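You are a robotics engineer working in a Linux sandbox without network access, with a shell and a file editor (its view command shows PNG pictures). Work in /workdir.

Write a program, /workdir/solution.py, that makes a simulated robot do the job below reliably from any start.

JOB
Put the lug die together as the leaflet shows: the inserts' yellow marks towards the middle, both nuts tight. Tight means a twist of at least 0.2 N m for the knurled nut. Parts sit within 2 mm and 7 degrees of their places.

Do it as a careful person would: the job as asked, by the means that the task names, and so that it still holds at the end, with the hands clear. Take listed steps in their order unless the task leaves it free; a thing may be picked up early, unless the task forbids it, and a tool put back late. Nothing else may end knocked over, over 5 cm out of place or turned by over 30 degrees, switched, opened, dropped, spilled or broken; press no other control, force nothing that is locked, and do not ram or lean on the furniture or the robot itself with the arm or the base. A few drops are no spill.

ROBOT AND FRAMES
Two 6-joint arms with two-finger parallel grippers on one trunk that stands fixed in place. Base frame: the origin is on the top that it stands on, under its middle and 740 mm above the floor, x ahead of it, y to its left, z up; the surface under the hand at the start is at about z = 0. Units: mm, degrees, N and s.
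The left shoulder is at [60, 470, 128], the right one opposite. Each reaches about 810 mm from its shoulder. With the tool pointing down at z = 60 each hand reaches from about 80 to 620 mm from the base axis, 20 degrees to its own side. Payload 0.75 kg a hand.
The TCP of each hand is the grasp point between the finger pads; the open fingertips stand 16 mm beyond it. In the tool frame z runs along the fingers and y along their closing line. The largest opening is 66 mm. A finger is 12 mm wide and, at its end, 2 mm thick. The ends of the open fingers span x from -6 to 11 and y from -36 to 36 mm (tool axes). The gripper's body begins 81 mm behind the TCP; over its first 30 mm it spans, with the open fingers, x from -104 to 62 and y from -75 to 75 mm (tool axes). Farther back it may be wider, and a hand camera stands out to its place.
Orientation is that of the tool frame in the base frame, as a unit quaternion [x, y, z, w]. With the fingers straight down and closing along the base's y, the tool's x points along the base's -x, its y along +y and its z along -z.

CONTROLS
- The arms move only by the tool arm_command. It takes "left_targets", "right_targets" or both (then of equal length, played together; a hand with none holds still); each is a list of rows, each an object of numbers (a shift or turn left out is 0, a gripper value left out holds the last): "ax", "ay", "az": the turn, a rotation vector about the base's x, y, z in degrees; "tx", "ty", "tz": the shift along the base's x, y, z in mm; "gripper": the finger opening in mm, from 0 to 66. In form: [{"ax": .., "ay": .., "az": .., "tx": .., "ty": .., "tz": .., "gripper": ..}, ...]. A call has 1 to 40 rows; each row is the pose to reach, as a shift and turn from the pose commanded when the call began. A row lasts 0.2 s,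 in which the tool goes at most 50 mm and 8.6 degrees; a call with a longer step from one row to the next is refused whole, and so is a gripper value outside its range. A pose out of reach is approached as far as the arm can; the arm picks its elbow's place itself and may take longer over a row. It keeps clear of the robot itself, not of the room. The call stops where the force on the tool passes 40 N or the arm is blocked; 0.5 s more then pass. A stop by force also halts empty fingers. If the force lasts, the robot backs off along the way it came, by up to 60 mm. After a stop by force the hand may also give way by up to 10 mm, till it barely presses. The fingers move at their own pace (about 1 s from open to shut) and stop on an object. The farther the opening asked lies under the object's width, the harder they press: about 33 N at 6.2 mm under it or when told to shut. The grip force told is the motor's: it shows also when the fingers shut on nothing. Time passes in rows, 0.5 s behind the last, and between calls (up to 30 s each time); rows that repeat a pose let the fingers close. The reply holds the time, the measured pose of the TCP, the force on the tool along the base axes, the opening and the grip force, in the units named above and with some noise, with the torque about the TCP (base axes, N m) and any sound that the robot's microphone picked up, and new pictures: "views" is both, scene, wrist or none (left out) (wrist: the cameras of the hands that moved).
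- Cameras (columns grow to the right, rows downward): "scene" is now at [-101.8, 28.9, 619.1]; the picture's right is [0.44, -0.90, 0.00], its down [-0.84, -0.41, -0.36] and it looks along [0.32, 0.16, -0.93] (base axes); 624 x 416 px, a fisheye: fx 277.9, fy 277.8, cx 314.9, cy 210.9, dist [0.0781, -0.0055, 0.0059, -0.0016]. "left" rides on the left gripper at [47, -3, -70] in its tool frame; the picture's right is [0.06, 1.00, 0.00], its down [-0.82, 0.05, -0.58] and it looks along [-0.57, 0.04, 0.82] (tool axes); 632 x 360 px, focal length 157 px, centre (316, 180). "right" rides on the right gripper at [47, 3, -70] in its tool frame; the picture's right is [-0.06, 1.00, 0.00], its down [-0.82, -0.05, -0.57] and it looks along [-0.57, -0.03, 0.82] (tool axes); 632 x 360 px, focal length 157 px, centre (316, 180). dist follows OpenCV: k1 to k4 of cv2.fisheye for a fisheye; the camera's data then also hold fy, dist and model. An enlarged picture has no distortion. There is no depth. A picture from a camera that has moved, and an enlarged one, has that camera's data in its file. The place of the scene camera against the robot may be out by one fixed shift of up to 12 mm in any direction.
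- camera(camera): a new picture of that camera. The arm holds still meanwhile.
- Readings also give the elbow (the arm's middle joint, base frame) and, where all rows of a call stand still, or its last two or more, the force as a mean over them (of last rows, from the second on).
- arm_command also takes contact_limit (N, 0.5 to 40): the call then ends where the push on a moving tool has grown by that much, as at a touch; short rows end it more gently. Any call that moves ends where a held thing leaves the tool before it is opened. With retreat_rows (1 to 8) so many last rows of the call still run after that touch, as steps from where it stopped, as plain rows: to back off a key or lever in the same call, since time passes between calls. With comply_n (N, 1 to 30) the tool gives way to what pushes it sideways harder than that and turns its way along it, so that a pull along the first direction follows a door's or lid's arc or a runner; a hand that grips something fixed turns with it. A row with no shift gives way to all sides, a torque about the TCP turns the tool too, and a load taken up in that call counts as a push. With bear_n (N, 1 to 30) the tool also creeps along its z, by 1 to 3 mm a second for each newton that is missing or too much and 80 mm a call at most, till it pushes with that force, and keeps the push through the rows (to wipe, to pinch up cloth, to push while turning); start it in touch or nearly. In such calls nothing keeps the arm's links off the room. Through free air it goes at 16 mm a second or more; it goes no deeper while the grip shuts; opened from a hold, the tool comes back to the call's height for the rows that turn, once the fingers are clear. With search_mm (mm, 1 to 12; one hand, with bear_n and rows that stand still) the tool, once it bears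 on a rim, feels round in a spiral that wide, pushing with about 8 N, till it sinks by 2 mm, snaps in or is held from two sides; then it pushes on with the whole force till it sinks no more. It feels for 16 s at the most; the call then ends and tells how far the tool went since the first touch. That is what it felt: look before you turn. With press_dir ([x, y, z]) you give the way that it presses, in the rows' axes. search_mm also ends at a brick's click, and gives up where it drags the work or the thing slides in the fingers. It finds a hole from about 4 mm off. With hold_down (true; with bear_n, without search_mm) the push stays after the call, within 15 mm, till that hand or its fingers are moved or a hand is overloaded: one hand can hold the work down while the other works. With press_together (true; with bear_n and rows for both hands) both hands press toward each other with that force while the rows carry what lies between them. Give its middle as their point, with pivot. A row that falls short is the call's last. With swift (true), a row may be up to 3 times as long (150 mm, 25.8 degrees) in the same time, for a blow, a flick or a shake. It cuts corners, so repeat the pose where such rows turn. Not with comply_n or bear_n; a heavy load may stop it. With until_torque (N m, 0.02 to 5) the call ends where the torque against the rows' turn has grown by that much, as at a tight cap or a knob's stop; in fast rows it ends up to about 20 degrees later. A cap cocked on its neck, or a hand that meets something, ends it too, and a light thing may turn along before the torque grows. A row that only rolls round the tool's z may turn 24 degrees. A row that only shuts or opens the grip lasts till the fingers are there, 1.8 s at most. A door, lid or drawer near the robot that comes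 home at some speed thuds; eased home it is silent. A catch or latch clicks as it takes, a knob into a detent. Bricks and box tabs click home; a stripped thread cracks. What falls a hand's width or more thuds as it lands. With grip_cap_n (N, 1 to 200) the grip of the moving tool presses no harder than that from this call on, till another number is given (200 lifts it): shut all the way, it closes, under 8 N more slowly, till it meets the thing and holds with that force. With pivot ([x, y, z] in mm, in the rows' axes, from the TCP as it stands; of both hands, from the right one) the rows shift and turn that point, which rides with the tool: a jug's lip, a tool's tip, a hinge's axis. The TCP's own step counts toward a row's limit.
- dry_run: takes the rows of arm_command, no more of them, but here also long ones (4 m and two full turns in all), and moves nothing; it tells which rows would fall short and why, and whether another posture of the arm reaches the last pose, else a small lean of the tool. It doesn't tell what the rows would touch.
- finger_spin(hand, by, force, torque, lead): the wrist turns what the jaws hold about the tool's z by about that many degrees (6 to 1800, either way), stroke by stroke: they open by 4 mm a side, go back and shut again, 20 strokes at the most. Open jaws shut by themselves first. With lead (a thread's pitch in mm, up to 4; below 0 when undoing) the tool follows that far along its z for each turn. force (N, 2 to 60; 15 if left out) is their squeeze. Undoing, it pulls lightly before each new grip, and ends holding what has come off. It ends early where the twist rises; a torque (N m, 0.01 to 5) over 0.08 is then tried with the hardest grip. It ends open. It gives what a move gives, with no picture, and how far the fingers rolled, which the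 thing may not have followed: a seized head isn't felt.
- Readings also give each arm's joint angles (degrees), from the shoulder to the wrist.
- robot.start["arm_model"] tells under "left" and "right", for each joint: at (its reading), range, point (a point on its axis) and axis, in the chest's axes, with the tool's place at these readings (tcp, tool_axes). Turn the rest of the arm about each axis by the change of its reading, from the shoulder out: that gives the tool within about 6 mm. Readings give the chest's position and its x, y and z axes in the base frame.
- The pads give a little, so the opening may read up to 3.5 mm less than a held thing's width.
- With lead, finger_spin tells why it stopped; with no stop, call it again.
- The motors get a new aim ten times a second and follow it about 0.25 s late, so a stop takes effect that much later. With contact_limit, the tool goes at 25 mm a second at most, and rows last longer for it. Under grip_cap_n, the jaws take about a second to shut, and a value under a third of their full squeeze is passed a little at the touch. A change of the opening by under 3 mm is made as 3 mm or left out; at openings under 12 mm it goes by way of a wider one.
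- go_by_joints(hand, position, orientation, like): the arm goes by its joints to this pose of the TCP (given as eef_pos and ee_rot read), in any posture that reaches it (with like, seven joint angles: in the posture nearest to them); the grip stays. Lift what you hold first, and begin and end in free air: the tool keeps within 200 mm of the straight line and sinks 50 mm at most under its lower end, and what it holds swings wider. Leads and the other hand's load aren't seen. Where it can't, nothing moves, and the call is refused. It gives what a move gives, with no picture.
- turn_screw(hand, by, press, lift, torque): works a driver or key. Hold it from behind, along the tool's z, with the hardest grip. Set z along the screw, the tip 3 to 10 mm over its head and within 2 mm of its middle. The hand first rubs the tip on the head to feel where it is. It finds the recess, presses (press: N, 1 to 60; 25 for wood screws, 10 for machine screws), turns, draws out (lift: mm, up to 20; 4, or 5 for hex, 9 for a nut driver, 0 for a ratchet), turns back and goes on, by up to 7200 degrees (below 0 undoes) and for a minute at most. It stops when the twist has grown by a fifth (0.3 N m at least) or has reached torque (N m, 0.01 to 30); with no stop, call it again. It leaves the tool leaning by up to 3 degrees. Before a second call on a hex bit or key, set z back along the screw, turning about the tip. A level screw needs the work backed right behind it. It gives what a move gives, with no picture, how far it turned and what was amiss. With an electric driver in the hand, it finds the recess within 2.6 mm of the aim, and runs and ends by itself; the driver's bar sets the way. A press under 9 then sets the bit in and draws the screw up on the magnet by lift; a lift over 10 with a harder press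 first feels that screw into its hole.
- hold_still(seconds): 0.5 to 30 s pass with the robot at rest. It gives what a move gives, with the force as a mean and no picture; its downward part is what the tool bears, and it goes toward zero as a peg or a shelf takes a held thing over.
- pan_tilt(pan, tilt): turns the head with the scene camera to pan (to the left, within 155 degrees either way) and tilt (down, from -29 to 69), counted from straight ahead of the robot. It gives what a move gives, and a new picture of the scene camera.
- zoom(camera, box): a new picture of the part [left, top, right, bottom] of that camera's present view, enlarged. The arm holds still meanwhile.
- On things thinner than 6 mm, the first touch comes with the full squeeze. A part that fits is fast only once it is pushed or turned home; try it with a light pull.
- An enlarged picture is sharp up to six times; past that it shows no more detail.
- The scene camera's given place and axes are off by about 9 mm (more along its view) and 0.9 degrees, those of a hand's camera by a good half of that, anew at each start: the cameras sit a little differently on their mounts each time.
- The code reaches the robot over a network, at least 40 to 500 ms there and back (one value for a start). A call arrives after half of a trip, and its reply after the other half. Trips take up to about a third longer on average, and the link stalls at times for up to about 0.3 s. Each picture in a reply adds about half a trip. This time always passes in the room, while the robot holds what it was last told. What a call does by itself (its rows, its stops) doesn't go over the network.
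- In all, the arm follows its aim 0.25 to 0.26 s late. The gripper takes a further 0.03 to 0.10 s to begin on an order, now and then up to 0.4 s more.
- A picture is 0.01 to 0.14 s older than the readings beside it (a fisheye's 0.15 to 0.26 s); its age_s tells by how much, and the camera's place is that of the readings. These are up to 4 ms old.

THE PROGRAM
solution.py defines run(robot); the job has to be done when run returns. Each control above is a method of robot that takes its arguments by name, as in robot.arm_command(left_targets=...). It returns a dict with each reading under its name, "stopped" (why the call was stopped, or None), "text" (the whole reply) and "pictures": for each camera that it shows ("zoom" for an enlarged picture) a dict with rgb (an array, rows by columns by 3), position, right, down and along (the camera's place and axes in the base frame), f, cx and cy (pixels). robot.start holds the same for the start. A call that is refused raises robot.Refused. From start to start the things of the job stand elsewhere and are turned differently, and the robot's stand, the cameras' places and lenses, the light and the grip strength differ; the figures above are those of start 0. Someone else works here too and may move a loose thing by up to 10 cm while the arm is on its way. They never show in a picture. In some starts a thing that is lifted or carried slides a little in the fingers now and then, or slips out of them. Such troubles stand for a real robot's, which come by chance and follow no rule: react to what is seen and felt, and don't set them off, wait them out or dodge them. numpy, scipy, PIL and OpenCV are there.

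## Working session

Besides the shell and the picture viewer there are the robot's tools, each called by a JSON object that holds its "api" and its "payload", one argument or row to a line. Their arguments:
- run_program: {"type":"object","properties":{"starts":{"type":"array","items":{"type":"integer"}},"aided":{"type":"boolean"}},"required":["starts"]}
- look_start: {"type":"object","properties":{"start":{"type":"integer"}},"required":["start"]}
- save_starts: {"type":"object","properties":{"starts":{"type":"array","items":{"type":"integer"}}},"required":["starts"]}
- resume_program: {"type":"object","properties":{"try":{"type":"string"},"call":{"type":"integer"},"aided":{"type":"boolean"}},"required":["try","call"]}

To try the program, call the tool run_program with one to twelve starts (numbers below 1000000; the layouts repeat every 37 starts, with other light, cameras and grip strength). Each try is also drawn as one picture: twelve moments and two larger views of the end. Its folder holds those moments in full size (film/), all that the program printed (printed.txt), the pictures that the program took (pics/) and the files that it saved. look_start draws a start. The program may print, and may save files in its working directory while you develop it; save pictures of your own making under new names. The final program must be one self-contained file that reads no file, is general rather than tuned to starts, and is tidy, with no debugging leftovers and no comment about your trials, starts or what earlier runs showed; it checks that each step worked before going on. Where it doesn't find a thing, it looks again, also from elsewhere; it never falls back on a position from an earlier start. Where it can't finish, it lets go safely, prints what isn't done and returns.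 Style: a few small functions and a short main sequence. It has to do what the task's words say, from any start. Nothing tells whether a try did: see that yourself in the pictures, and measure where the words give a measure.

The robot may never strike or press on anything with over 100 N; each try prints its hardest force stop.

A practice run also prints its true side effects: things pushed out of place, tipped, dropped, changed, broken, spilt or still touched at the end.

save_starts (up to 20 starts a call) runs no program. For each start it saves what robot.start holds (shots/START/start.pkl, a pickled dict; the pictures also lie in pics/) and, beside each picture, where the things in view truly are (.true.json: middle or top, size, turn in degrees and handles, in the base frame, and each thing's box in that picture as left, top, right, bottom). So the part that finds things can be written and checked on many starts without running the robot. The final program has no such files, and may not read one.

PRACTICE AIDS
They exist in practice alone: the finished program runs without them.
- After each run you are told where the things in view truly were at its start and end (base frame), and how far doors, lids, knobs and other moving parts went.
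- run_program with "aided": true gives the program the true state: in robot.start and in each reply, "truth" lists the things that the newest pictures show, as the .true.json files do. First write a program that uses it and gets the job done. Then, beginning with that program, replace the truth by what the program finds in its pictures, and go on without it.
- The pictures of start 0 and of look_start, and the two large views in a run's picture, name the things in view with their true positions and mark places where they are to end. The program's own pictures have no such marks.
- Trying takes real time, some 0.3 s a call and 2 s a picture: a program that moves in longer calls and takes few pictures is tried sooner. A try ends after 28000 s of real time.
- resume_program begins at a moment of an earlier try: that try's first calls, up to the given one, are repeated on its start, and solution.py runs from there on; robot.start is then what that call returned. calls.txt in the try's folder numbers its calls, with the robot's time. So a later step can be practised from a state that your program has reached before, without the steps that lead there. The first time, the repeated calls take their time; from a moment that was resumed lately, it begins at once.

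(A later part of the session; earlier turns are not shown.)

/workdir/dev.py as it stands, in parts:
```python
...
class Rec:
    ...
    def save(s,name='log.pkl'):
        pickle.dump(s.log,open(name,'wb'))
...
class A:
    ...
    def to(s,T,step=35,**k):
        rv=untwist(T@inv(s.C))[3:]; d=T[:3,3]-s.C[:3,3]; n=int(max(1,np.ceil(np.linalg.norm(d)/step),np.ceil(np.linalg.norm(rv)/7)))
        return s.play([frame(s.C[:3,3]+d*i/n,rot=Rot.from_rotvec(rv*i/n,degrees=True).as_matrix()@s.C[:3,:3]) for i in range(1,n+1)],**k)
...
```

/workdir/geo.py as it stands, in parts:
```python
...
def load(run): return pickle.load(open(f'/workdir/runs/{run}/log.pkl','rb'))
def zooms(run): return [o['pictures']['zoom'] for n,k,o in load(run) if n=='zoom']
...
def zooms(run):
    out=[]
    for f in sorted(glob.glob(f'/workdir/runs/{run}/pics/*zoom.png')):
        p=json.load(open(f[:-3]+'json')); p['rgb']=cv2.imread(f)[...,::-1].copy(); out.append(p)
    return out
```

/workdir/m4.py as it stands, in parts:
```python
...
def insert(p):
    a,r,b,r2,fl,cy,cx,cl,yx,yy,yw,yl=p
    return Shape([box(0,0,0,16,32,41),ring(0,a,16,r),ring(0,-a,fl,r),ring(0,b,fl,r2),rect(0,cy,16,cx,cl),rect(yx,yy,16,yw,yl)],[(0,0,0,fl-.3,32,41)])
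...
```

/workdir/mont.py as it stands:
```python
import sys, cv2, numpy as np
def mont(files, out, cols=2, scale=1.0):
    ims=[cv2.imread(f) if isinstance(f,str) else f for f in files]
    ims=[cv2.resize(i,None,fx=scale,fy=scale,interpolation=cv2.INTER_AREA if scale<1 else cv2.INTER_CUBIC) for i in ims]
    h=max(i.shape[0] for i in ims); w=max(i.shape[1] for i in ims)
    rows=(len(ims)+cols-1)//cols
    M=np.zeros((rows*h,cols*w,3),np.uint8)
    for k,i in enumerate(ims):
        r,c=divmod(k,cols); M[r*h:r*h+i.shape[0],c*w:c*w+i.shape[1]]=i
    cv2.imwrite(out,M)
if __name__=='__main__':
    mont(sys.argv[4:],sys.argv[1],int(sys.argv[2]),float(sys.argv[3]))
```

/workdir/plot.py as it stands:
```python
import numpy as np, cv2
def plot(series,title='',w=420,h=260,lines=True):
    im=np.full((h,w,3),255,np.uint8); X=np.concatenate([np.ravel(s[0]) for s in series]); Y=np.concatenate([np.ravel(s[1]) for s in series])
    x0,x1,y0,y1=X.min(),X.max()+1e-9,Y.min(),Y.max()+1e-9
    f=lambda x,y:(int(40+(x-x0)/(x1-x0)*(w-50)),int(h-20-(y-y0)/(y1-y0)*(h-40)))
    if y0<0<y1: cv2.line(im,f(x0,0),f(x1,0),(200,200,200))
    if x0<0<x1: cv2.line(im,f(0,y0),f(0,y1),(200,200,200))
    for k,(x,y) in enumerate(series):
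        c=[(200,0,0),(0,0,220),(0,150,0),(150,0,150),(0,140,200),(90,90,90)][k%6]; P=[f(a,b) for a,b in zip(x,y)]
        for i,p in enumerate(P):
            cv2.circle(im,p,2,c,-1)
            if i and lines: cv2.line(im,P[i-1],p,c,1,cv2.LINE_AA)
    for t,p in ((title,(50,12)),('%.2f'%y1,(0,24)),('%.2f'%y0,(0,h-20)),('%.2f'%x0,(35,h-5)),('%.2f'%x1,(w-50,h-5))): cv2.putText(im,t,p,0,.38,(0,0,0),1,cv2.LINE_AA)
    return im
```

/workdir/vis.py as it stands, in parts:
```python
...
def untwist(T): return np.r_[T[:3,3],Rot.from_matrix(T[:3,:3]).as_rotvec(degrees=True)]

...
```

```bash
cd /workdir; cat > m3.py <<'EOF'
from geo import *; from kin import *
S=[]
for s in (1,2,4):
    L=load(f'009_start{s}'); O=[o for n,a,o in L if 'tag' in o]; S+=O
    for h in ('left','right'):
        out=[]
        for j in range(6):
            X=np.array([(o['q'][j]-o['tag'][5][j],o['tag'][6][j]-o['q'][j]) for o in O if o['tag'][0]==h])
            up,dn=X[X[:,0]>.15,1],X[X[:,0]<-.15,1]; out.append('%.2f±%.2f/%.2f±%.2f'%(up.mean(),up.std(),dn.mean(),dn.std()))
        print(s,h,' | '.join(out))
for mode in range(4):
    E=np.array([untwist(rd(o,o['tag'][0])[0])[:3]-o['tag'][3][:3,3] for o in S if o['tag'][1]==mode]).reshape(-1,8,3)
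    print(mode,'xy med',np.median(np.hypot(E[...,0],E[...,1]),0),'p85',np.percentile(np.hypot(E[...,0],E[...,1]),85,0),'z',np.median(np.abs(E[...,2]),0))
EOF
python3 m3.py
```

```text
1 left 0.12±0.12/-0.11±0.10 | -0.52±0.31/-2.40±0.24 | -0.03±0.42/-0.73±0.23 | 0.12±0.14/-0.09±0.16 | 0.18±0.22/-0.19±0.30 | 0.20±0.17/-0.13±0.16
1 right 0.14±0.10/-0.13±0.09 | -1.39±1.05/-2.36±0.31 | -0.01±0.36/-0.83±0.35 | 0.10±0.11/-0.16±0.14 | 0.23±0.25/-0.21±0.27 | 0.16±0.17/-0.14±0.15
2 left 0.18±0.10/-0.14±0.08 | -0.51±0.68/-2.32±0.29 | -0.10±0.45/-0.71±0.38 | 0.17±0.11/-0.09±0.10 | 0.14±0.25/-0.18±0.31 | 0.16±0.14/-0.11±0.13
2 right 0.10±0.08/-0.15±0.09 | -0.67±0.64/-2.42±0.35 | -0.05±0.32/-0.67±0.45 | 0.13±0.13/-0.12±0.15 | 0.25±0.34/-0.18±0.25 | 0.15±0.16/-0.16±0.14
4 left 0.16±0.06/-0.13±0.06 | -0.64±0.00/-2.46±0.25 | -0.06±0.24/-0.60±0.22 | 0.16±0.14/-0.09±0.11 | 0.14±0.23/-0.21±0.21 | 0.17±0.14/-0.18±0.16
4 right 0.17±0.06/-0.16±0.09 | -0.81±0.63/-2.44±0.32 | -0.07±0.21/-0.68±0.27 | 0.15±0.12/-0.13±0.14 | 0.20±0.21/-0.12±0.18 | 0.18±0.17/-0.12±0.14
0 xy med [0.86 0.88 0.7  0.84 1.05 0.92 0.99 0.92] p85 [1.29 1.39 1.06 1.3  1.45 1.61 1.46 1.37] z [5.8  2.81 1.57 1.23 0.79 0.84 1.22 1.01]
1 xy med [0.67 0.67 0.66 0.66 0.55 0.63 0.69 0.64] p85 [1.41 1.03 1.22 1.15 0.89 1.01 1.03 0.9 ] z [6.7  4.06 2.68 1.57 1.25 0.81 1.3  1.05]
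2 xy med [0.82 1.22 1.11 1.44 1.62 1.42 1.17 1.47] p85 [1.6  2.28 1.96 2.02 2.41 2.04 1.9  2.16] z [6.68 2.23 0.84 0.77 0.59 0.76 0.68 1.  ]
3 xy med [0.97 0.79 0.63 0.84 0.88 0.7  0.83 0.97] p85 [1.31 1.14 1.21 1.28 1.24 1.32 1.3  1.38] z [6.93 3.87 1.56 0.84 0.65 0.84 1.66 1.17]
```

```bash
cd /workdir
cat > solution.py <<'EOF'
import sys, os
sys.path.insert(0,'/workdir')
from dev import *
def fish(p,P):
    q=np.c_[p['right'],p['down'],p['along']].T@(np.array(P)-p['position']); r=np.hypot(q[0],q[1]); t=np.arctan2(r,q[2])
    t*=1+sum(k*t**(2*i+2) for i,k in enumerate(p['dist'])); return np.array([p['cx'],p['cy']])+p['f']*t*q[:2]/r
def run(robot):
    r=Rec(robot)
    for h,s in (('left',1),('right',-1)):
        a=A(r,h); a.to(dn((330,s*450,260),0))
    p=r.pan_tilt(pan=0,tilt=64)['pictures']['scene']
    for x in (20,230,480):
        for y in (-330,-110,110,340):
            u,v=fish(p,(x,y*(1.05 if x>400 else 1),0))
            r.zoom(camera='scene',box=[int(u-53),int(v-53),int(u+53),int(v+53)])
    r.save()
EOF
```

```text
(no output)
```

{"api": "run_program", "payload": {
  "starts": [3,4,5,7,8,9,10,12,15,17,19],
  "aided": true
}}

```text
start 3: the program ran to its end; ended at 10 s after 15 calls; force stops 0; side effects: none; picture: runs/010_start3/film.png
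truly, at the start (base frame, mm): die base middle [135.0, 37.0, 43.0], turned -87.0 degrees; spacer rail middle [296.0, 142.0, 17.0], turned -127.0 degrees; spacer rail middle [110.0, -140.0, 17.0], turned -29.0 degrees; ejector plate middle [25.0, 280.0, 5.0], turned -108.0 degrees; ejector pin middle [165.0, -213.0, 32.0], turned -96.0 degrees; ejector pin middle [161.0, -245.0, 32.0], turned -96.0 degrees; ejector pin middle [158.0, -278.0, 32.0], turned -96.0 degrees; ejector pin middle [154.0, -311.0, 32.0], turned -96.0 degrees; return spring middle [326.0, -95.0, 12.0], turned 0.0 degrees; return spring middle [35.0, -250.0, 12.0], turned 177.0 degrees; holder plate middle [254.0, 12.0, 7.0], turned -99.0 degrees; runner block middle [212.0, 178.0, 8.0], turned -27.0 degrees; cavity insert middle [333.0, 250.0, 8.0], turned 63.0 degrees; cavity insert middle [121.0, 191.0, 8.0], turned -149.0 degrees; sprue cone middle [232.0, -96.0, 15.0], turned 171.0 degrees; washer middle [234.0, -187.0, 15.0], turned -92.0 degrees
truly, at the end (base frame, mm): die base middle [135.0, 37.0, 43.0], turned -87.0 degrees; spacer rail middle [296.0, 142.0, 17.0], turned -127.0 degrees; spacer rail middle [110.0, -140.0, 17.0], turned -29.0 degrees; ejector plate middle [25.0, 280.0, 5.0], turned -108.0 degrees; return spring middle [326.0, -95.0, 12.0], turned 0.0 degrees; return spring middle [35.0, -250.0, 12.0], turned 177.0 degrees; holder plate middle [254.0, 12.0, 7.0], turned -99.0 degrees; runner block middle [212.0, 178.0, 8.0], turned -27.0 degrees; cavity insert middle [333.0, 250.0, 8.0], turned 63.0 degrees; cavity insert middle [121.0, 191.0, 8.0], turned -149.0 degrees; sprue cone middle [232.0, -96.0, 15.0], turned 171.0 degrees; washer middle [234.0, -187.0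, 15.0], turned -92.0 degrees; washer middle [232.0, -237.0, 15.0], turned -92.0 degrees; knurled nut middle [317.0, -335.0, 11.0], turned 11.0 degrees; knurled nut middle [324.0, -218.0, 11.0], turned 116.0 degrees; door plate middle [316.0, -696.0, 15.0], turned -90.0 degrees

start 4: the program ran to its end; ended at 13 s after 15 calls; force stops 0; side effects: none; picture: runs/010_start4/film.png
truly, at the start (base frame, mm): die base middle [220.0, 13.0, 43.0], turned -81.0 degrees; spacer rail middle [306.0, 216.0, 17.0], turned 59.0 degrees; spacer rail middle [248.0, 359.0, 17.0], turned -153.0 degrees; ejector plate middle [349.0, 81.0, 5.0], turned 171.0 degrees; ejector pin middle [166.0, -231.0, 32.0], turned -73.0 degrees; ejector pin middle [176.0, -263.0, 32.0], turned -73.0 degrees; ejector pin middle [186.0, -294.0, 32.0], turned -73.0 degrees; ejector pin middle [196.0, -326.0, 32.0], turned -73.0 degrees; return spring middle [281.0, -136.0, 12.0], turned -18.0 degrees; return spring middle [520.0, -245.0, 12.0], turned -20.0 degrees; holder plate middle [413.0, 386.0, 7.0], turned 22.0 degrees; runner block middle [228.0, 270.0, 8.0], turned 119.0 degrees; cavity insert middle [178.0, 166.0, 8.0], turned -68.0 degrees; cavity insert middle [542.0, 289.0, 8.0], turned 141.0 degrees; sprue cone middle [309.0, -82.0, 15.0], turned 121.0 degrees; washer middle [298.0, -238.0, 15.0], turned -103.0 degrees
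truly, at the end (base frame, mm): die base middle [220.0, 13.0, 43.0], turned -81.0 degrees; spacer rail middle [306.0, 216.0, 17.0], turned 59.0 degrees; spacer rail middle [248.0, 359.0, 17.0], turned -153.0 degrees; ejector plate middle [349.0, 81.0, 5.0], turned 171.0 degrees; ejector pin middle [166.0, -231.0, 32.0], turned -73.0 degrees; ejector pin middle [176.0, -263.0, 32.0], turned -73.0 degrees; ejector pin middle [186.0, -294.0, 32.0], turned -73.0 degrees; ejector pin middle [196.0, -326.0, 32.0], turned -73.0 degrees; return spring middle [281.0, -136.0, 12.0], turned -18.0 degrees; holder plate middle [413.0, 386.0, 7.0], turned 22.0 degrees; runner block middle [228.0, 270.0, 8.0], turned 119.0 degrees; cavity insert middle [178.0, 166.0, 8.0], turned -68.0 degrees; cavity insert middle [542.0, 289.0, 8.0], turned 141.0 degrees; sprue cone middle [309.0, -82.0, 15.0], turned 121.0 degrees; washer middle [298.0, -238.0, 15.0], turned -103.0 degrees; washer middle [287.0, -286.0, 15.0], turned -103.0 degrees

start 5: the program ran to its end; ended at 9 s after 15 calls; force stops 0; side effects: none; picture: runs/010_start5/film.png
truly, at the start (base frame, mm): die base middle [188.0, -11.0, 43.0], turned 87.0 degrees; spacer rail middle [315.0, 131.0, 17.0], turned -2.0 degrees; spacer rail middle [265.0, 315.0, 17.0], turned -98.0 degrees; ejector plate middle [352.0, 245.0, 5.0], turned 10.0 degrees; return spring middle [330.0, 59.0, 12.0], turned -166.0 degrees; return spring middle [391.0, -218.0, 12.0], turned -44.0 degrees; holder plate middle [404.0, 13.0, 7.0], turned -104.0 degrees; runner block middle [177.0, 196.0, 8.0], turned 10.0 degrees; cavity insert middle [410.0, 404.0, 8.0], turned -63.0 degrees; cavity insert middle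 [432.0, 170.0, 8.0], turned -19.0 degrees; sprue cone middle [304.0, -139.0, 15.0], turned 117.0 degrees; washer middle [260.0, -240.0, 15.0], turned -113.0 degrees; washer middle [240.0, -286.0, 15.0], turned -113.0 degrees; knurled nut middle [355.0, -107.0, 11.0], turned -89.0 degrees; knurled nut middle [317.0, -378.0, 11.0], turned 86.0 degrees; washer rest middle [250.0, -263.0, 8.0], turned -113.0 degrees
truly, at the end (base frame, mm): die base middle [188.0, -11.0, 43.0], turned 87.0 degrees; spacer rail middle [315.0, 131.0, 17.0], turned -2.0 degrees; spacer rail middle [265.0, 315.0, 17.0], turned -98.0 degrees; ejector plate middle [352.0, 245.0, 5.0], turned 10.0 degrees; return spring middle [330.0, 59.0, 12.0], turned -166.0 degrees; return spring middle [391.0, -218.0, 12.0], turned -44.0 degrees; holder plate middle [404.0, 13.0, 7.0], turned -104.0 degrees; runner block middle [177.0, 196.0, 8.0], turned 10.0 degrees; cavity insert middle [410.0, 404.0, 8.0], turned -63.0 degrees; cavity insert middle [432.0, 170.0, 8.0], turned -19.0 degrees; sprue cone middle [304.0, -139.0, 15.0], turned 117.0 degrees; washer middle [260.0, -240.0, 15.0], turned -113.0 degrees; washer middle [240.0, -286.0, 15.0], turned -113.0 degrees; knurled nut middle [355.0, -107.0, 11.0], turned -89.0 degrees; knurled nut middle [317.0, -378.0, 11.0], turned 86.0 degrees; washer rest middle [250.0, -263.0, 8.0], turned -113.0 degrees

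start 7: the program ran to its end; ended at 12 s after 15 calls; force stops 0; side effects: none; picture: runs/010_start7/film.png
truly, at the start (base frame, mm): die base middle [206.0, -53.0, 43.0], turned 2.0 degrees; spacer rail middle [248.0, 224.0, 17.0], turned -82.0 degrees; spacer rail middle [239.0, 46.0, 17.0], turned -54.0 degrees; ejector plate middle [327.0, 279.0, 5.0], turned -82.0 degrees; ejector pin middle [258.0, -189.0, 32.0], turned -83.0 degrees; ejector pin middle [262.0, -222.0, 32.0], turned -83.0 degrees; ejector pin middle [266.0, -255.0, 32.0], turned -83.0 degrees; ejector pin middle [270.0, -287.0, 32.0], turned -83.0 degrees; return spring middle [239.0, 117.0, 12.0], turned 87.0 degrees; holder plate middle [392.0, -42.0, 7.0], turned 90.0 degrees; runner block middle [232.0, 272.0, 8.0], turned -90.0 degrees; cavity insert middle [421.0, 288.0, 8.0], turned -80.0 degrees; cavity insert middle [516.0, 315.0, 8.0], turned -174.0 degrees; washer middle [379.0, -174.0, 15.0], turned -120.0 degrees; washer middle [354.0, -218.0, 15.0], turned -120.0 degrees; knurled nut middle [108.0, -271.0, 11.0], turned -127.0 degrees
truly, at the end (base frame, mm): die base middle [206.0, -53.0, 43.0], turned 2.0 degrees; spacer rail middle [248.0, 224.0, 17.0], turned -82.0 degrees; spacer rail middle [239.0, 46.0, 17.0], turned -54.0 degrees; ejector plate middle [327.0, 279.0, 5.0], turned -82.0 degrees; ejector pin middle [258.0, -189.0, 32.0], turned -83.0 degrees; ejector pin middle [262.0, -222.0, 32.0], turned -83.0 degrees; ejector pin middle [266.0, -255.0, 32.0], turned -83.0 degrees; ejector pin middle [270.0, -287.0, 32.0], turned -83.0 degrees; return spring middle [239.0, 117.0, 12.0], turned 87.0 degrees; holder plate middle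 [392.0, -42.0, 7.0], turned 90.0 degrees; runner block middle [232.0, 272.0, 8.0], turned -90.0 degrees; cavity insert middle [421.0, 288.0, 8.0], turned -80.0 degrees; cavity insert middle [516.0, 315.0, 8.0], turned -174.0 degrees; core pin middle [218.0, -194.0, 17.0], turned -83.0 degrees; core pin middle [222.0, -227.0, 17.0], turned -83.0 degrees; washer middle [379.0, -174.0, 15.0], turned -120.0 degrees

start 8: the program ran to its end; ended at 8 s after 15 calls; force stops 0; side effects: none; picture: runs/010_start8/film.png
truly, at the start (base frame, mm): die base middle [117.0, -27.0, 43.0], turned -82.0 degrees; spacer rail middle [-23.0, 300.0, 17.0], turned -52.0 degrees; spacer rail middle [235.0, 139.0, 17.0], turned 106.0 degrees; ejector plate middle [267.0, 309.0, 5.0], turned -143.0 degrees; holder plate middle [268.0, -44.0, 7.0], turned 85.0 degrees; runner block middle [219.0, 89.0, 8.0], turned -95.0 degrees; cavity insert middle [299.0, 128.0, 8.0], turned 11.0 degrees; cavity insert middle [285.0, 427.0, 8.0], turned -18.0 degrees; washer middle [211.0, -171.0, 15.0], turned -68.0 degrees; washer middle [229.0, -217.0, 15.0], turned -68.0 degrees; knurled nut middle [296.0, -178.0, 11.0], turned 122.0 degrees; knurled nut middle [299.0, -274.0, 11.0], turned -77.0 degrees; washer rest middle [220.0, -194.0, 8.0], turned -68.0 degrees; pin stand middle [85.0, -258.0, 7.0], turned -91.0 degrees
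truly, at the end (base frame, mm): die base middle [117.0, -27.0, 43.0], turned -82.0 degrees; spacer rail middle [-23.0, 300.0, 17.0], turned -52.0 degrees; spacer rail middle [235.0, 139.0, 17.0], turned 106.0 degrees; ejector plate middle [267.0, 309.0, 5.0], turned -143.0 degrees; holder plate middle [268.0, -44.0, 7.0], turned 85.0 degrees; runner block middle [219.0, 89.0, 8.0], turned -95.0 degrees; cavity insert middle [299.0, 128.0, 8.0], turned 11.0 degrees; cavity insert middle [285.0, 427.0, 8.0], turned -18.0 degrees; washer middle [211.0, -171.0, 15.0], turned -68.0 degrees; washer middle [229.0, -217.0, 15.0], turned -68.0 degrees; knurled nut middle [296.0, -178.0, 11.0], turned 122.0 degrees; knurled nut middle [299.0, -274.0, 11.0], turned -77.0 degrees; door plate middle [316.0, -696.0, 15.0], turned -90.0 degrees; cam middle [244.0, -697.0, 15.0], turned 0.0 degrees; plate rest middle [286.0, -700.0, 7.0], turned -90.0 degrees; washer rest middle [220.0, -194.0, 8.0], turned -68.0 degrees

start 9: the program ran to its end; ended at 10 s after 15 calls; force stops 0; side effects: none; picture: runs/010_start9/film.png
truly, at the start (base frame, mm): die base middle [214.0, 0.0, 43.0], turned -83.0 degrees; spacer rail middle [175.0, 185.0, 17.0], turned 154.0 degrees; spacer rail middle [97.0, 163.0, 17.0], turned 51.0 degrees; ejector plate middle [333.0, 155.0, 5.0], turned 81.0 degrees; ejector pin middle [272.0, -261.0, 32.0], turned -121.0 degrees; ejector pin middle [255.0, -290.0, 32.0], turned -121.0 degrees; ejector pin middle [238.0, -318.0, 32.0], turned -121.0 degrees; ejector pin middle [221.0, -347.0, 32.0], turned -121.0 degrees; return spring middle [185.0, -182.0, 12.0], turned 171.0 degrees; return spring middle [466.0, -296.0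, 12.0], turned 162.0 degrees; holder plate middle [349.0, -23.0, 7.0], turned -109.0 degrees; runner block middle [364.0, 328.0, 8.0], turned 73.0 degrees; cavity insert middle [255.0, 161.0, 8.0], turned -14.0 degrees; cavity insert middle [538.0, 314.0, 8.0], turned 168.0 degrees; core pin middle [221.0, -269.0, 17.0], turned -121.0 degrees; sprue cone middle [182.0, -129.0, 15.0], turned -62.0 degrees
truly, at the end (base frame, mm): die base middle [214.0, 0.0, 43.0], turned -83.0 degrees; spacer rail middle [175.0, 185.0, 17.0], turned 154.0 degrees; spacer rail middle [97.0, 163.0, 17.0], turned 51.0 degrees; ejector plate middle [333.0, 155.0, 5.0], turned 81.0 degrees; ejector pin middle [272.0, -261.0, 32.0], turned -121.0 degrees; ejector pin middle [255.0, -290.0, 32.0], turned -121.0 degrees; ejector pin middle [238.0, -318.0, 32.0], turned -121.0 degrees; ejector pin middle [221.0, -347.0, 32.0], turned -121.0 degrees; return spring middle [185.0, -182.0, 12.0], turned 171.0 degrees; holder plate middle [349.0, -23.0, 7.0], turned -109.0 degrees; runner block middle [364.0, 328.0, 8.0], turned 73.0 degrees; cavity insert middle [255.0, 161.0, 8.0], turned -14.0 degrees; cavity insert middle [538.0, 314.0, 8.0], turned 168.0 degrees; core pin middle [221.0, -269.0, 17.0], turned -121.0 degrees; sprue cone middle [182.0, -129.0, 15.0], turned -62.0 degrees; washer middle [350.0, -251.0, 15.0], turned -92.0 degrees

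start 10: the program ran to its end; ended at 9 s after 15 calls; force stops 0; side effects: none; picture: runs/010_start10/film.png
truly, at the start (base frame, mm): die base middle [290.0, -24.0, 43.0], turned -92.0 degrees; spacer rail middle [21.0, 211.0, 17.0], turned 26.0 degrees; spacer rail middle [361.0, 322.0, 17.0], turned -9.0 degrees; ejector plate middle [464.0, 359.0, 5.0], turned 164.0 degrees; ejector pin middle [278.0, -178.0, 32.0], turned -102.0 degrees; ejector pin middle [271.0, -210.0, 32.0], turned -102.0 degrees; ejector pin middle [264.0, -242.0, 32.0], turned -102.0 degrees; ejector pin middle [257.0, -274.0, 32.0], turned -102.0 degrees; return spring middle [278.0, -388.0, 12.0], turned 118.0 degrees; return spring middle [404.0, -184.0, 12.0], turned 104.0 degrees; holder plate middle [411.0, -34.0, 7.0], turned -106.0 degrees; runner block middle [270.0, 116.0, 8.0], turned 29.0 degrees; cavity insert middle [425.0, 188.0, 8.0], turned -80.0 degrees; cavity insert middle [358.0, 178.0, 8.0], turned 32.0 degrees; core pin middle [239.0, -169.0, 17.0], turned -102.0 degrees; core pin middle [232.0, -201.0, 17.0], turned -102.0 degrees
truly, at the end (base frame, mm): die base middle [290.0, -24.0, 43.0], turned -92.0 degrees; spacer rail middle [21.0, 211.0, 17.0], turned 26.0 degrees; spacer rail middle [361.0, 322.0, 17.0], turned -9.0 degrees; ejector plate middle [464.0, 359.0, 5.0], turned 164.0 degrees; ejector pin middle [278.0, -178.0, 32.0], turned -102.0 degrees; ejector pin middle [271.0, -210.0, 32.0], turned -102.0 degrees; ejector pin middle [264.0, -242.0, 32.0], turned -102.0 degrees; ejector pin middle [257.0, -274.0, 32.0], turned -102.0 degrees; return spring middle [278.0, -388.0, 12.0], turned 118.0 degrees; return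 spring middle [404.0, -184.0, 12.0], turned 104.0 degrees; holder plate middle [411.0, -34.0, 7.0], turned -106.0 degrees; runner block middle [270.0, 116.0, 8.0], turned 29.0 degrees; cavity insert middle [425.0, 188.0, 8.0], turned -80.0 degrees; cavity insert middle [358.0, 178.0, 8.0], turned 32.0 degrees; core pin middle [239.0, -169.0, 17.0], turned -102.0 degrees; core pin middle [232.0, -201.0, 17.0], turned -102.0 degrees

start 12: the program ran to its end; ended at 10 s after 15 calls; force stops 0; side effects: none; picture: runs/010_start12/film.png
truly, at the start (base frame, mm): die base middle [223.0, 1.0, 43.0], turned -108.0 degrees; spacer rail middle [342.0, -113.0, 17.0], turned 141.0 degrees; spacer rail middle [322.0, 280.0, 17.0], turned 120.0 degrees; ejector plate middle [156.0, 312.0, 5.0], turned -23.0 degrees; return spring middle [249.0, 209.0, 12.0], turned -58.0 degrees; return spring middle [201.0, 154.0, 12.0], turned 131.0 degrees; holder plate middle [427.0, -40.0, 7.0], turned -98.0 degrees; runner block middle [392.0, 118.0, 8.0], turned 134.0 degrees; cavity insert middle [358.0, 416.0, 8.0], turned 138.0 degrees; cavity insert middle [430.0, 192.0, 8.0], turned -50.0 degrees; sprue cone middle [343.0, -44.0, 15.0], turned 106.0 degrees; washer middle [351.0, -219.0, 15.0], turned -92.0 degrees; washer middle [349.0, -269.0, 15.0], turned -92.0 degrees; knurled nut middle [217.0, -343.0, 11.0], turned -34.0 degrees; knurled nut middle [442.0, -192.0, 11.0], turned 78.0 degrees; die leaflet middle [585.0, 0.0, 133.0], turned -90.0 degrees
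truly, at the end (base frame, mm): die base middle [223.0, 1.0, 43.0], turned -108.0 degrees; spacer rail middle [342.0, -113.0, 17.0], turned 141.0 degrees; spacer rail middle [322.0, 280.0, 17.0], turned 120.0 degrees; ejector plate middle [156.0, 312.0, 5.0], turned -23.0 degrees; return spring middle [249.0, 209.0, 12.0], turned -58.0 degrees; return spring middle [201.0, 154.0, 12.0], turned 131.0 degrees; holder plate middle [427.0, -40.0, 7.0], turned -98.0 degrees; runner block middle [392.0, 118.0, 8.0], turned 134.0 degrees; cavity insert middle [358.0, 416.0, 8.0], turned 138.0 degrees; cavity insert middle [430.0, 192.0, 8.0], turned -50.0 degrees; sprue cone middle [343.0, -44.0, 15.0], turned 106.0 degrees; washer middle [351.0, -219.0, 15.0], turned -92.0 degrees; washer middle [349.0, -269.0, 15.0], turned -92.0 degrees; knurled nut middle [217.0, -343.0, 11.0], turned -34.0 degrees; knurled nut middle [442.0, -192.0, 11.0], turned 78.0 degrees; washer rest middle [350.0, -244.0, 8.0], turned -92.0 degrees

start 15: the program ran to its end; ended at 12 s after 15 calls; force stops 0; side effects: none; picture: runs/010_start15/film.png
truly, at the start (base frame, mm): die base middle [206.0, -17.0, 43.0], turned -79.0 degrees; spacer rail middle [-21.0, 139.0, 17.0], turned 149.0 degrees; spacer rail middle [349.0, 365.0, 17.0], turned 168.0 degrees; ejector plate middle [368.0, 10.0, 5.0], turned -174.0 degrees; return spring middle [300.0, -87.0, 12.0], turned 91.0 degrees; holder plate middle [409.0, 272.0, 7.0], turned 3.0 degrees; runner block middle [196.0, 255.0, 8.0], turned -180.0 degrees; cavity insert middle [135.0, 144.0, 8.0], turned 142.0 degrees; cavity insert middle [301.0, 143.0, 8.0], turned -135.0 degrees; sprue cone middle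 [230.0, -162.0, 15.0], turned -129.0 degrees; washer middle [259.0, -289.0, 15.0], turned -86.0 degrees; washer middle [263.0, -339.0, 15.0], turned -86.0 degrees; knurled nut middle [348.0, -187.0, 11.0], turned -59.0 degrees; knurled nut middle [42.0, -97.0, 11.0], turned -175.0 degrees; washer rest middle [261.0, -314.0, 8.0], turned -86.0 degrees; die leaflet middle [535.0, 0.0, 133.0], turned -90.0 degrees
truly, at the end (base frame, mm): die base middle [206.0, -17.0, 43.0], turned -79.0 degrees; spacer rail middle [-21.0, 139.0, 17.0], turned 149.0 degrees; spacer rail middle [349.0, 365.0, 17.0], turned 168.0 degrees; ejector plate middle [368.0, 10.0, 5.0], turned -174.0 degrees; return spring middle [300.0, -87.0, 12.0], turned 91.0 degrees; holder plate middle [409.0, 272.0, 7.0], turned 3.0 degrees; runner block middle [196.0, 255.0, 8.0], turned -180.0 degrees; cavity insert middle [135.0, 144.0, 8.0], turned 142.0 degrees; cavity insert middle [301.0, 143.0, 8.0], turned -135.0 degrees; sprue cone middle [230.0, -162.0, 15.0], turned -129.0 degrees; washer middle [259.0, -289.0, 15.0], turned -86.0 degrees; washer middle [263.0, -339.0, 15.0], turned -86.0 degrees; knurled nut middle [348.0, -187.0, 11.0], turned -59.0 degrees; knurled nut middle [42.0, -97.0, 11.0], turned -175.0 degrees; washer rest middle [261.0, -314.0, 8.0], turned -86.0 degrees; door plate middle [366.0, -696.0, 15.0], turned -90.0 degrees

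start 17: the program ran to its end; ended at 7 s after 15 calls; force stops 0; side effects: none; picture: runs/010_start17/film.png
truly, at the start (base frame, mm): die base middle [222.0, 39.0, 43.0], turned -90.0 degrees; spacer rail middle [330.0, 99.0, 17.0], turned 95.0 degrees; spacer rail middle [177.0, 375.0, 17.0], turned -90.0 degrees; ejector plate middle [260.0, 226.0, 5.0], turned 58.0 degrees; ejector pin middle [103.0, -319.0, 32.0], turned -93.0 degrees; return spring middle [346.0, 147.0, 12.0], turned -11.0 degrees; holder plate middle [335.0, -37.0, 7.0], turned -90.0 degrees; runner block middle [127.0, 142.0, 8.0], turned -168.0 degrees; cavity insert middle [39.0, 281.0, 8.0], turned 24.0 degrees; cavity insert middle [448.0, 309.0, 8.0], turned 91.0 degrees; washer middle [279.0, -246.0, 15.0], turned -88.0 degrees; washer middle [281.0, -296.0, 15.0], turned -88.0 degrees; knurled nut middle [402.0, 45.0, 11.0], turned -56.0 degrees; knurled nut middle [402.0, -5.0, 11.0], turned -166.0 degrees; die leaflet middle [535.0, 0.0, 133.0], turned -90.0 degrees; washer rest middle [280.0, -271.0, 8.0], turned -88.0 degrees
truly, at the end (base frame, mm): die base middle [222.0, 39.0, 43.0], turned -90.0 degrees; spacer rail middle [330.0, 99.0, 17.0], turned 95.0 degrees; spacer rail middle [177.0, 375.0, 17.0], turned -90.0 degrees; ejector plate middle [260.0, 226.0, 5.0], turned 58.0 degrees; return spring middle [346.0, 147.0, 12.0], turned -11.0 degrees; holder plate middle [335.0, -37.0, 7.0], turned -90.0 degrees; runner block middle [127.0, 142.0, 8.0], turned -168.0 degrees; cavity insert middle [39.0, 281.0, 8.0], turned 24.0 degrees; cavity insert middle [448.0, 309.0, 8.0], turned 91.0 degrees; washer middle [279.0, -246.0, 15.0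], turned -88.0 degrees; washer middle [281.0, -296.0, 15.0], turned -88.0 degrees; knurled nut middle [402.0, 45.0, 11.0], turned -56.0 degrees; knurled nut middle [402.0, -5.0, 11.0], turned -166.0 degrees; washer rest middle [280.0, -271.0, 8.0], turned -88.0 degrees; cam middle [294.0, -697.0, 15.0], turned 0.0 degrees; door plate middle [366.0, -696.0, 15.0], turned -90.0 degrees

start 19: the program ran to its end; ended at 5 s after 15 calls; force stops 0; side effects: none; picture: runs/010_start19/film.png
truly, at the start (base frame, mm): die base middle [8.0, -160.0, 43.0], turned -92.0 degrees; spacer rail middle [260.0, -10.0, 17.0], turned -170.0 degrees; spacer rail middle [312.0, 182.0, 17.0], turned 136.0 degrees; ejector plate middle [317.0, 279.0, 5.0], turned 0.0 degrees; ejector pin middle [221.0, -209.0, 32.0], turned -85.0 degrees; ejector pin middle [224.0, -242.0, 32.0], turned -85.0 degrees; ejector pin middle [227.0, -274.0, 32.0], turned -85.0 degrees; ejector pin middle [230.0, -307.0, 32.0], turned -85.0 degrees; return spring middle [270.0, -93.0, 12.0], turned -150.0 degrees; holder plate middle [353.0, 11.0, 7.0], turned -115.0 degrees; runner block middle [210.0, 356.0, 8.0], turned 115.0 degrees; cavity insert middle [166.0, 219.0, 8.0], turned 76.0 degrees; cavity insert middle [170.0, 97.0, 8.0], turned 122.0 degrees; sprue cone middle [257.0, -142.0, 15.0], turned 123.0 degrees; washer middle [314.0, -200.0, 15.0], turned -88.0 degrees; washer middle [315.0, -250.0, 15.0], turned -88.0 degrees
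truly, at the end (base frame, mm): die base middle [8.0, -160.0, 43.0], turned -92.0 degrees; spacer rail middle [260.0, -10.0, 17.0], turned -170.0 degrees; spacer rail middle [312.0, 182.0, 17.0], turned 136.0 degrees; ejector plate middle [317.0, 279.0, 5.0], turned 0.0 degrees; ejector pin middle [230.0, -307.0, 32.0], turned -85.0 degrees; return spring middle [270.0, -93.0, 12.0], turned -150.0 degrees; holder plate middle [353.0, 11.0, 7.0], turned -115.0 degrees; runner block middle [210.0, 356.0, 8.0], turned 115.0 degrees; cavity insert middle [166.0, 219.0, 8.0], turned 76.0 degrees; cavity insert middle [170.0, 97.0, 8.0], turned 122.0 degrees; sprue cone middle [257.0, -142.0, 15.0], turned 123.0 degrees; washer middle [314.0, -200.0, 15.0], turned -88.0 degrees; washer middle [315.0, -250.0, 15.0], turned -88.0 degrees; knurled nut middle [172.0, -19.0, 11.0], turned 5.0 degrees; knurled nut middle [60.0, -306.0, 11.0], turned -48.0 degrees; pin stand middle [206.0, -260.0, 7.0], turned -85.0 degrees
```

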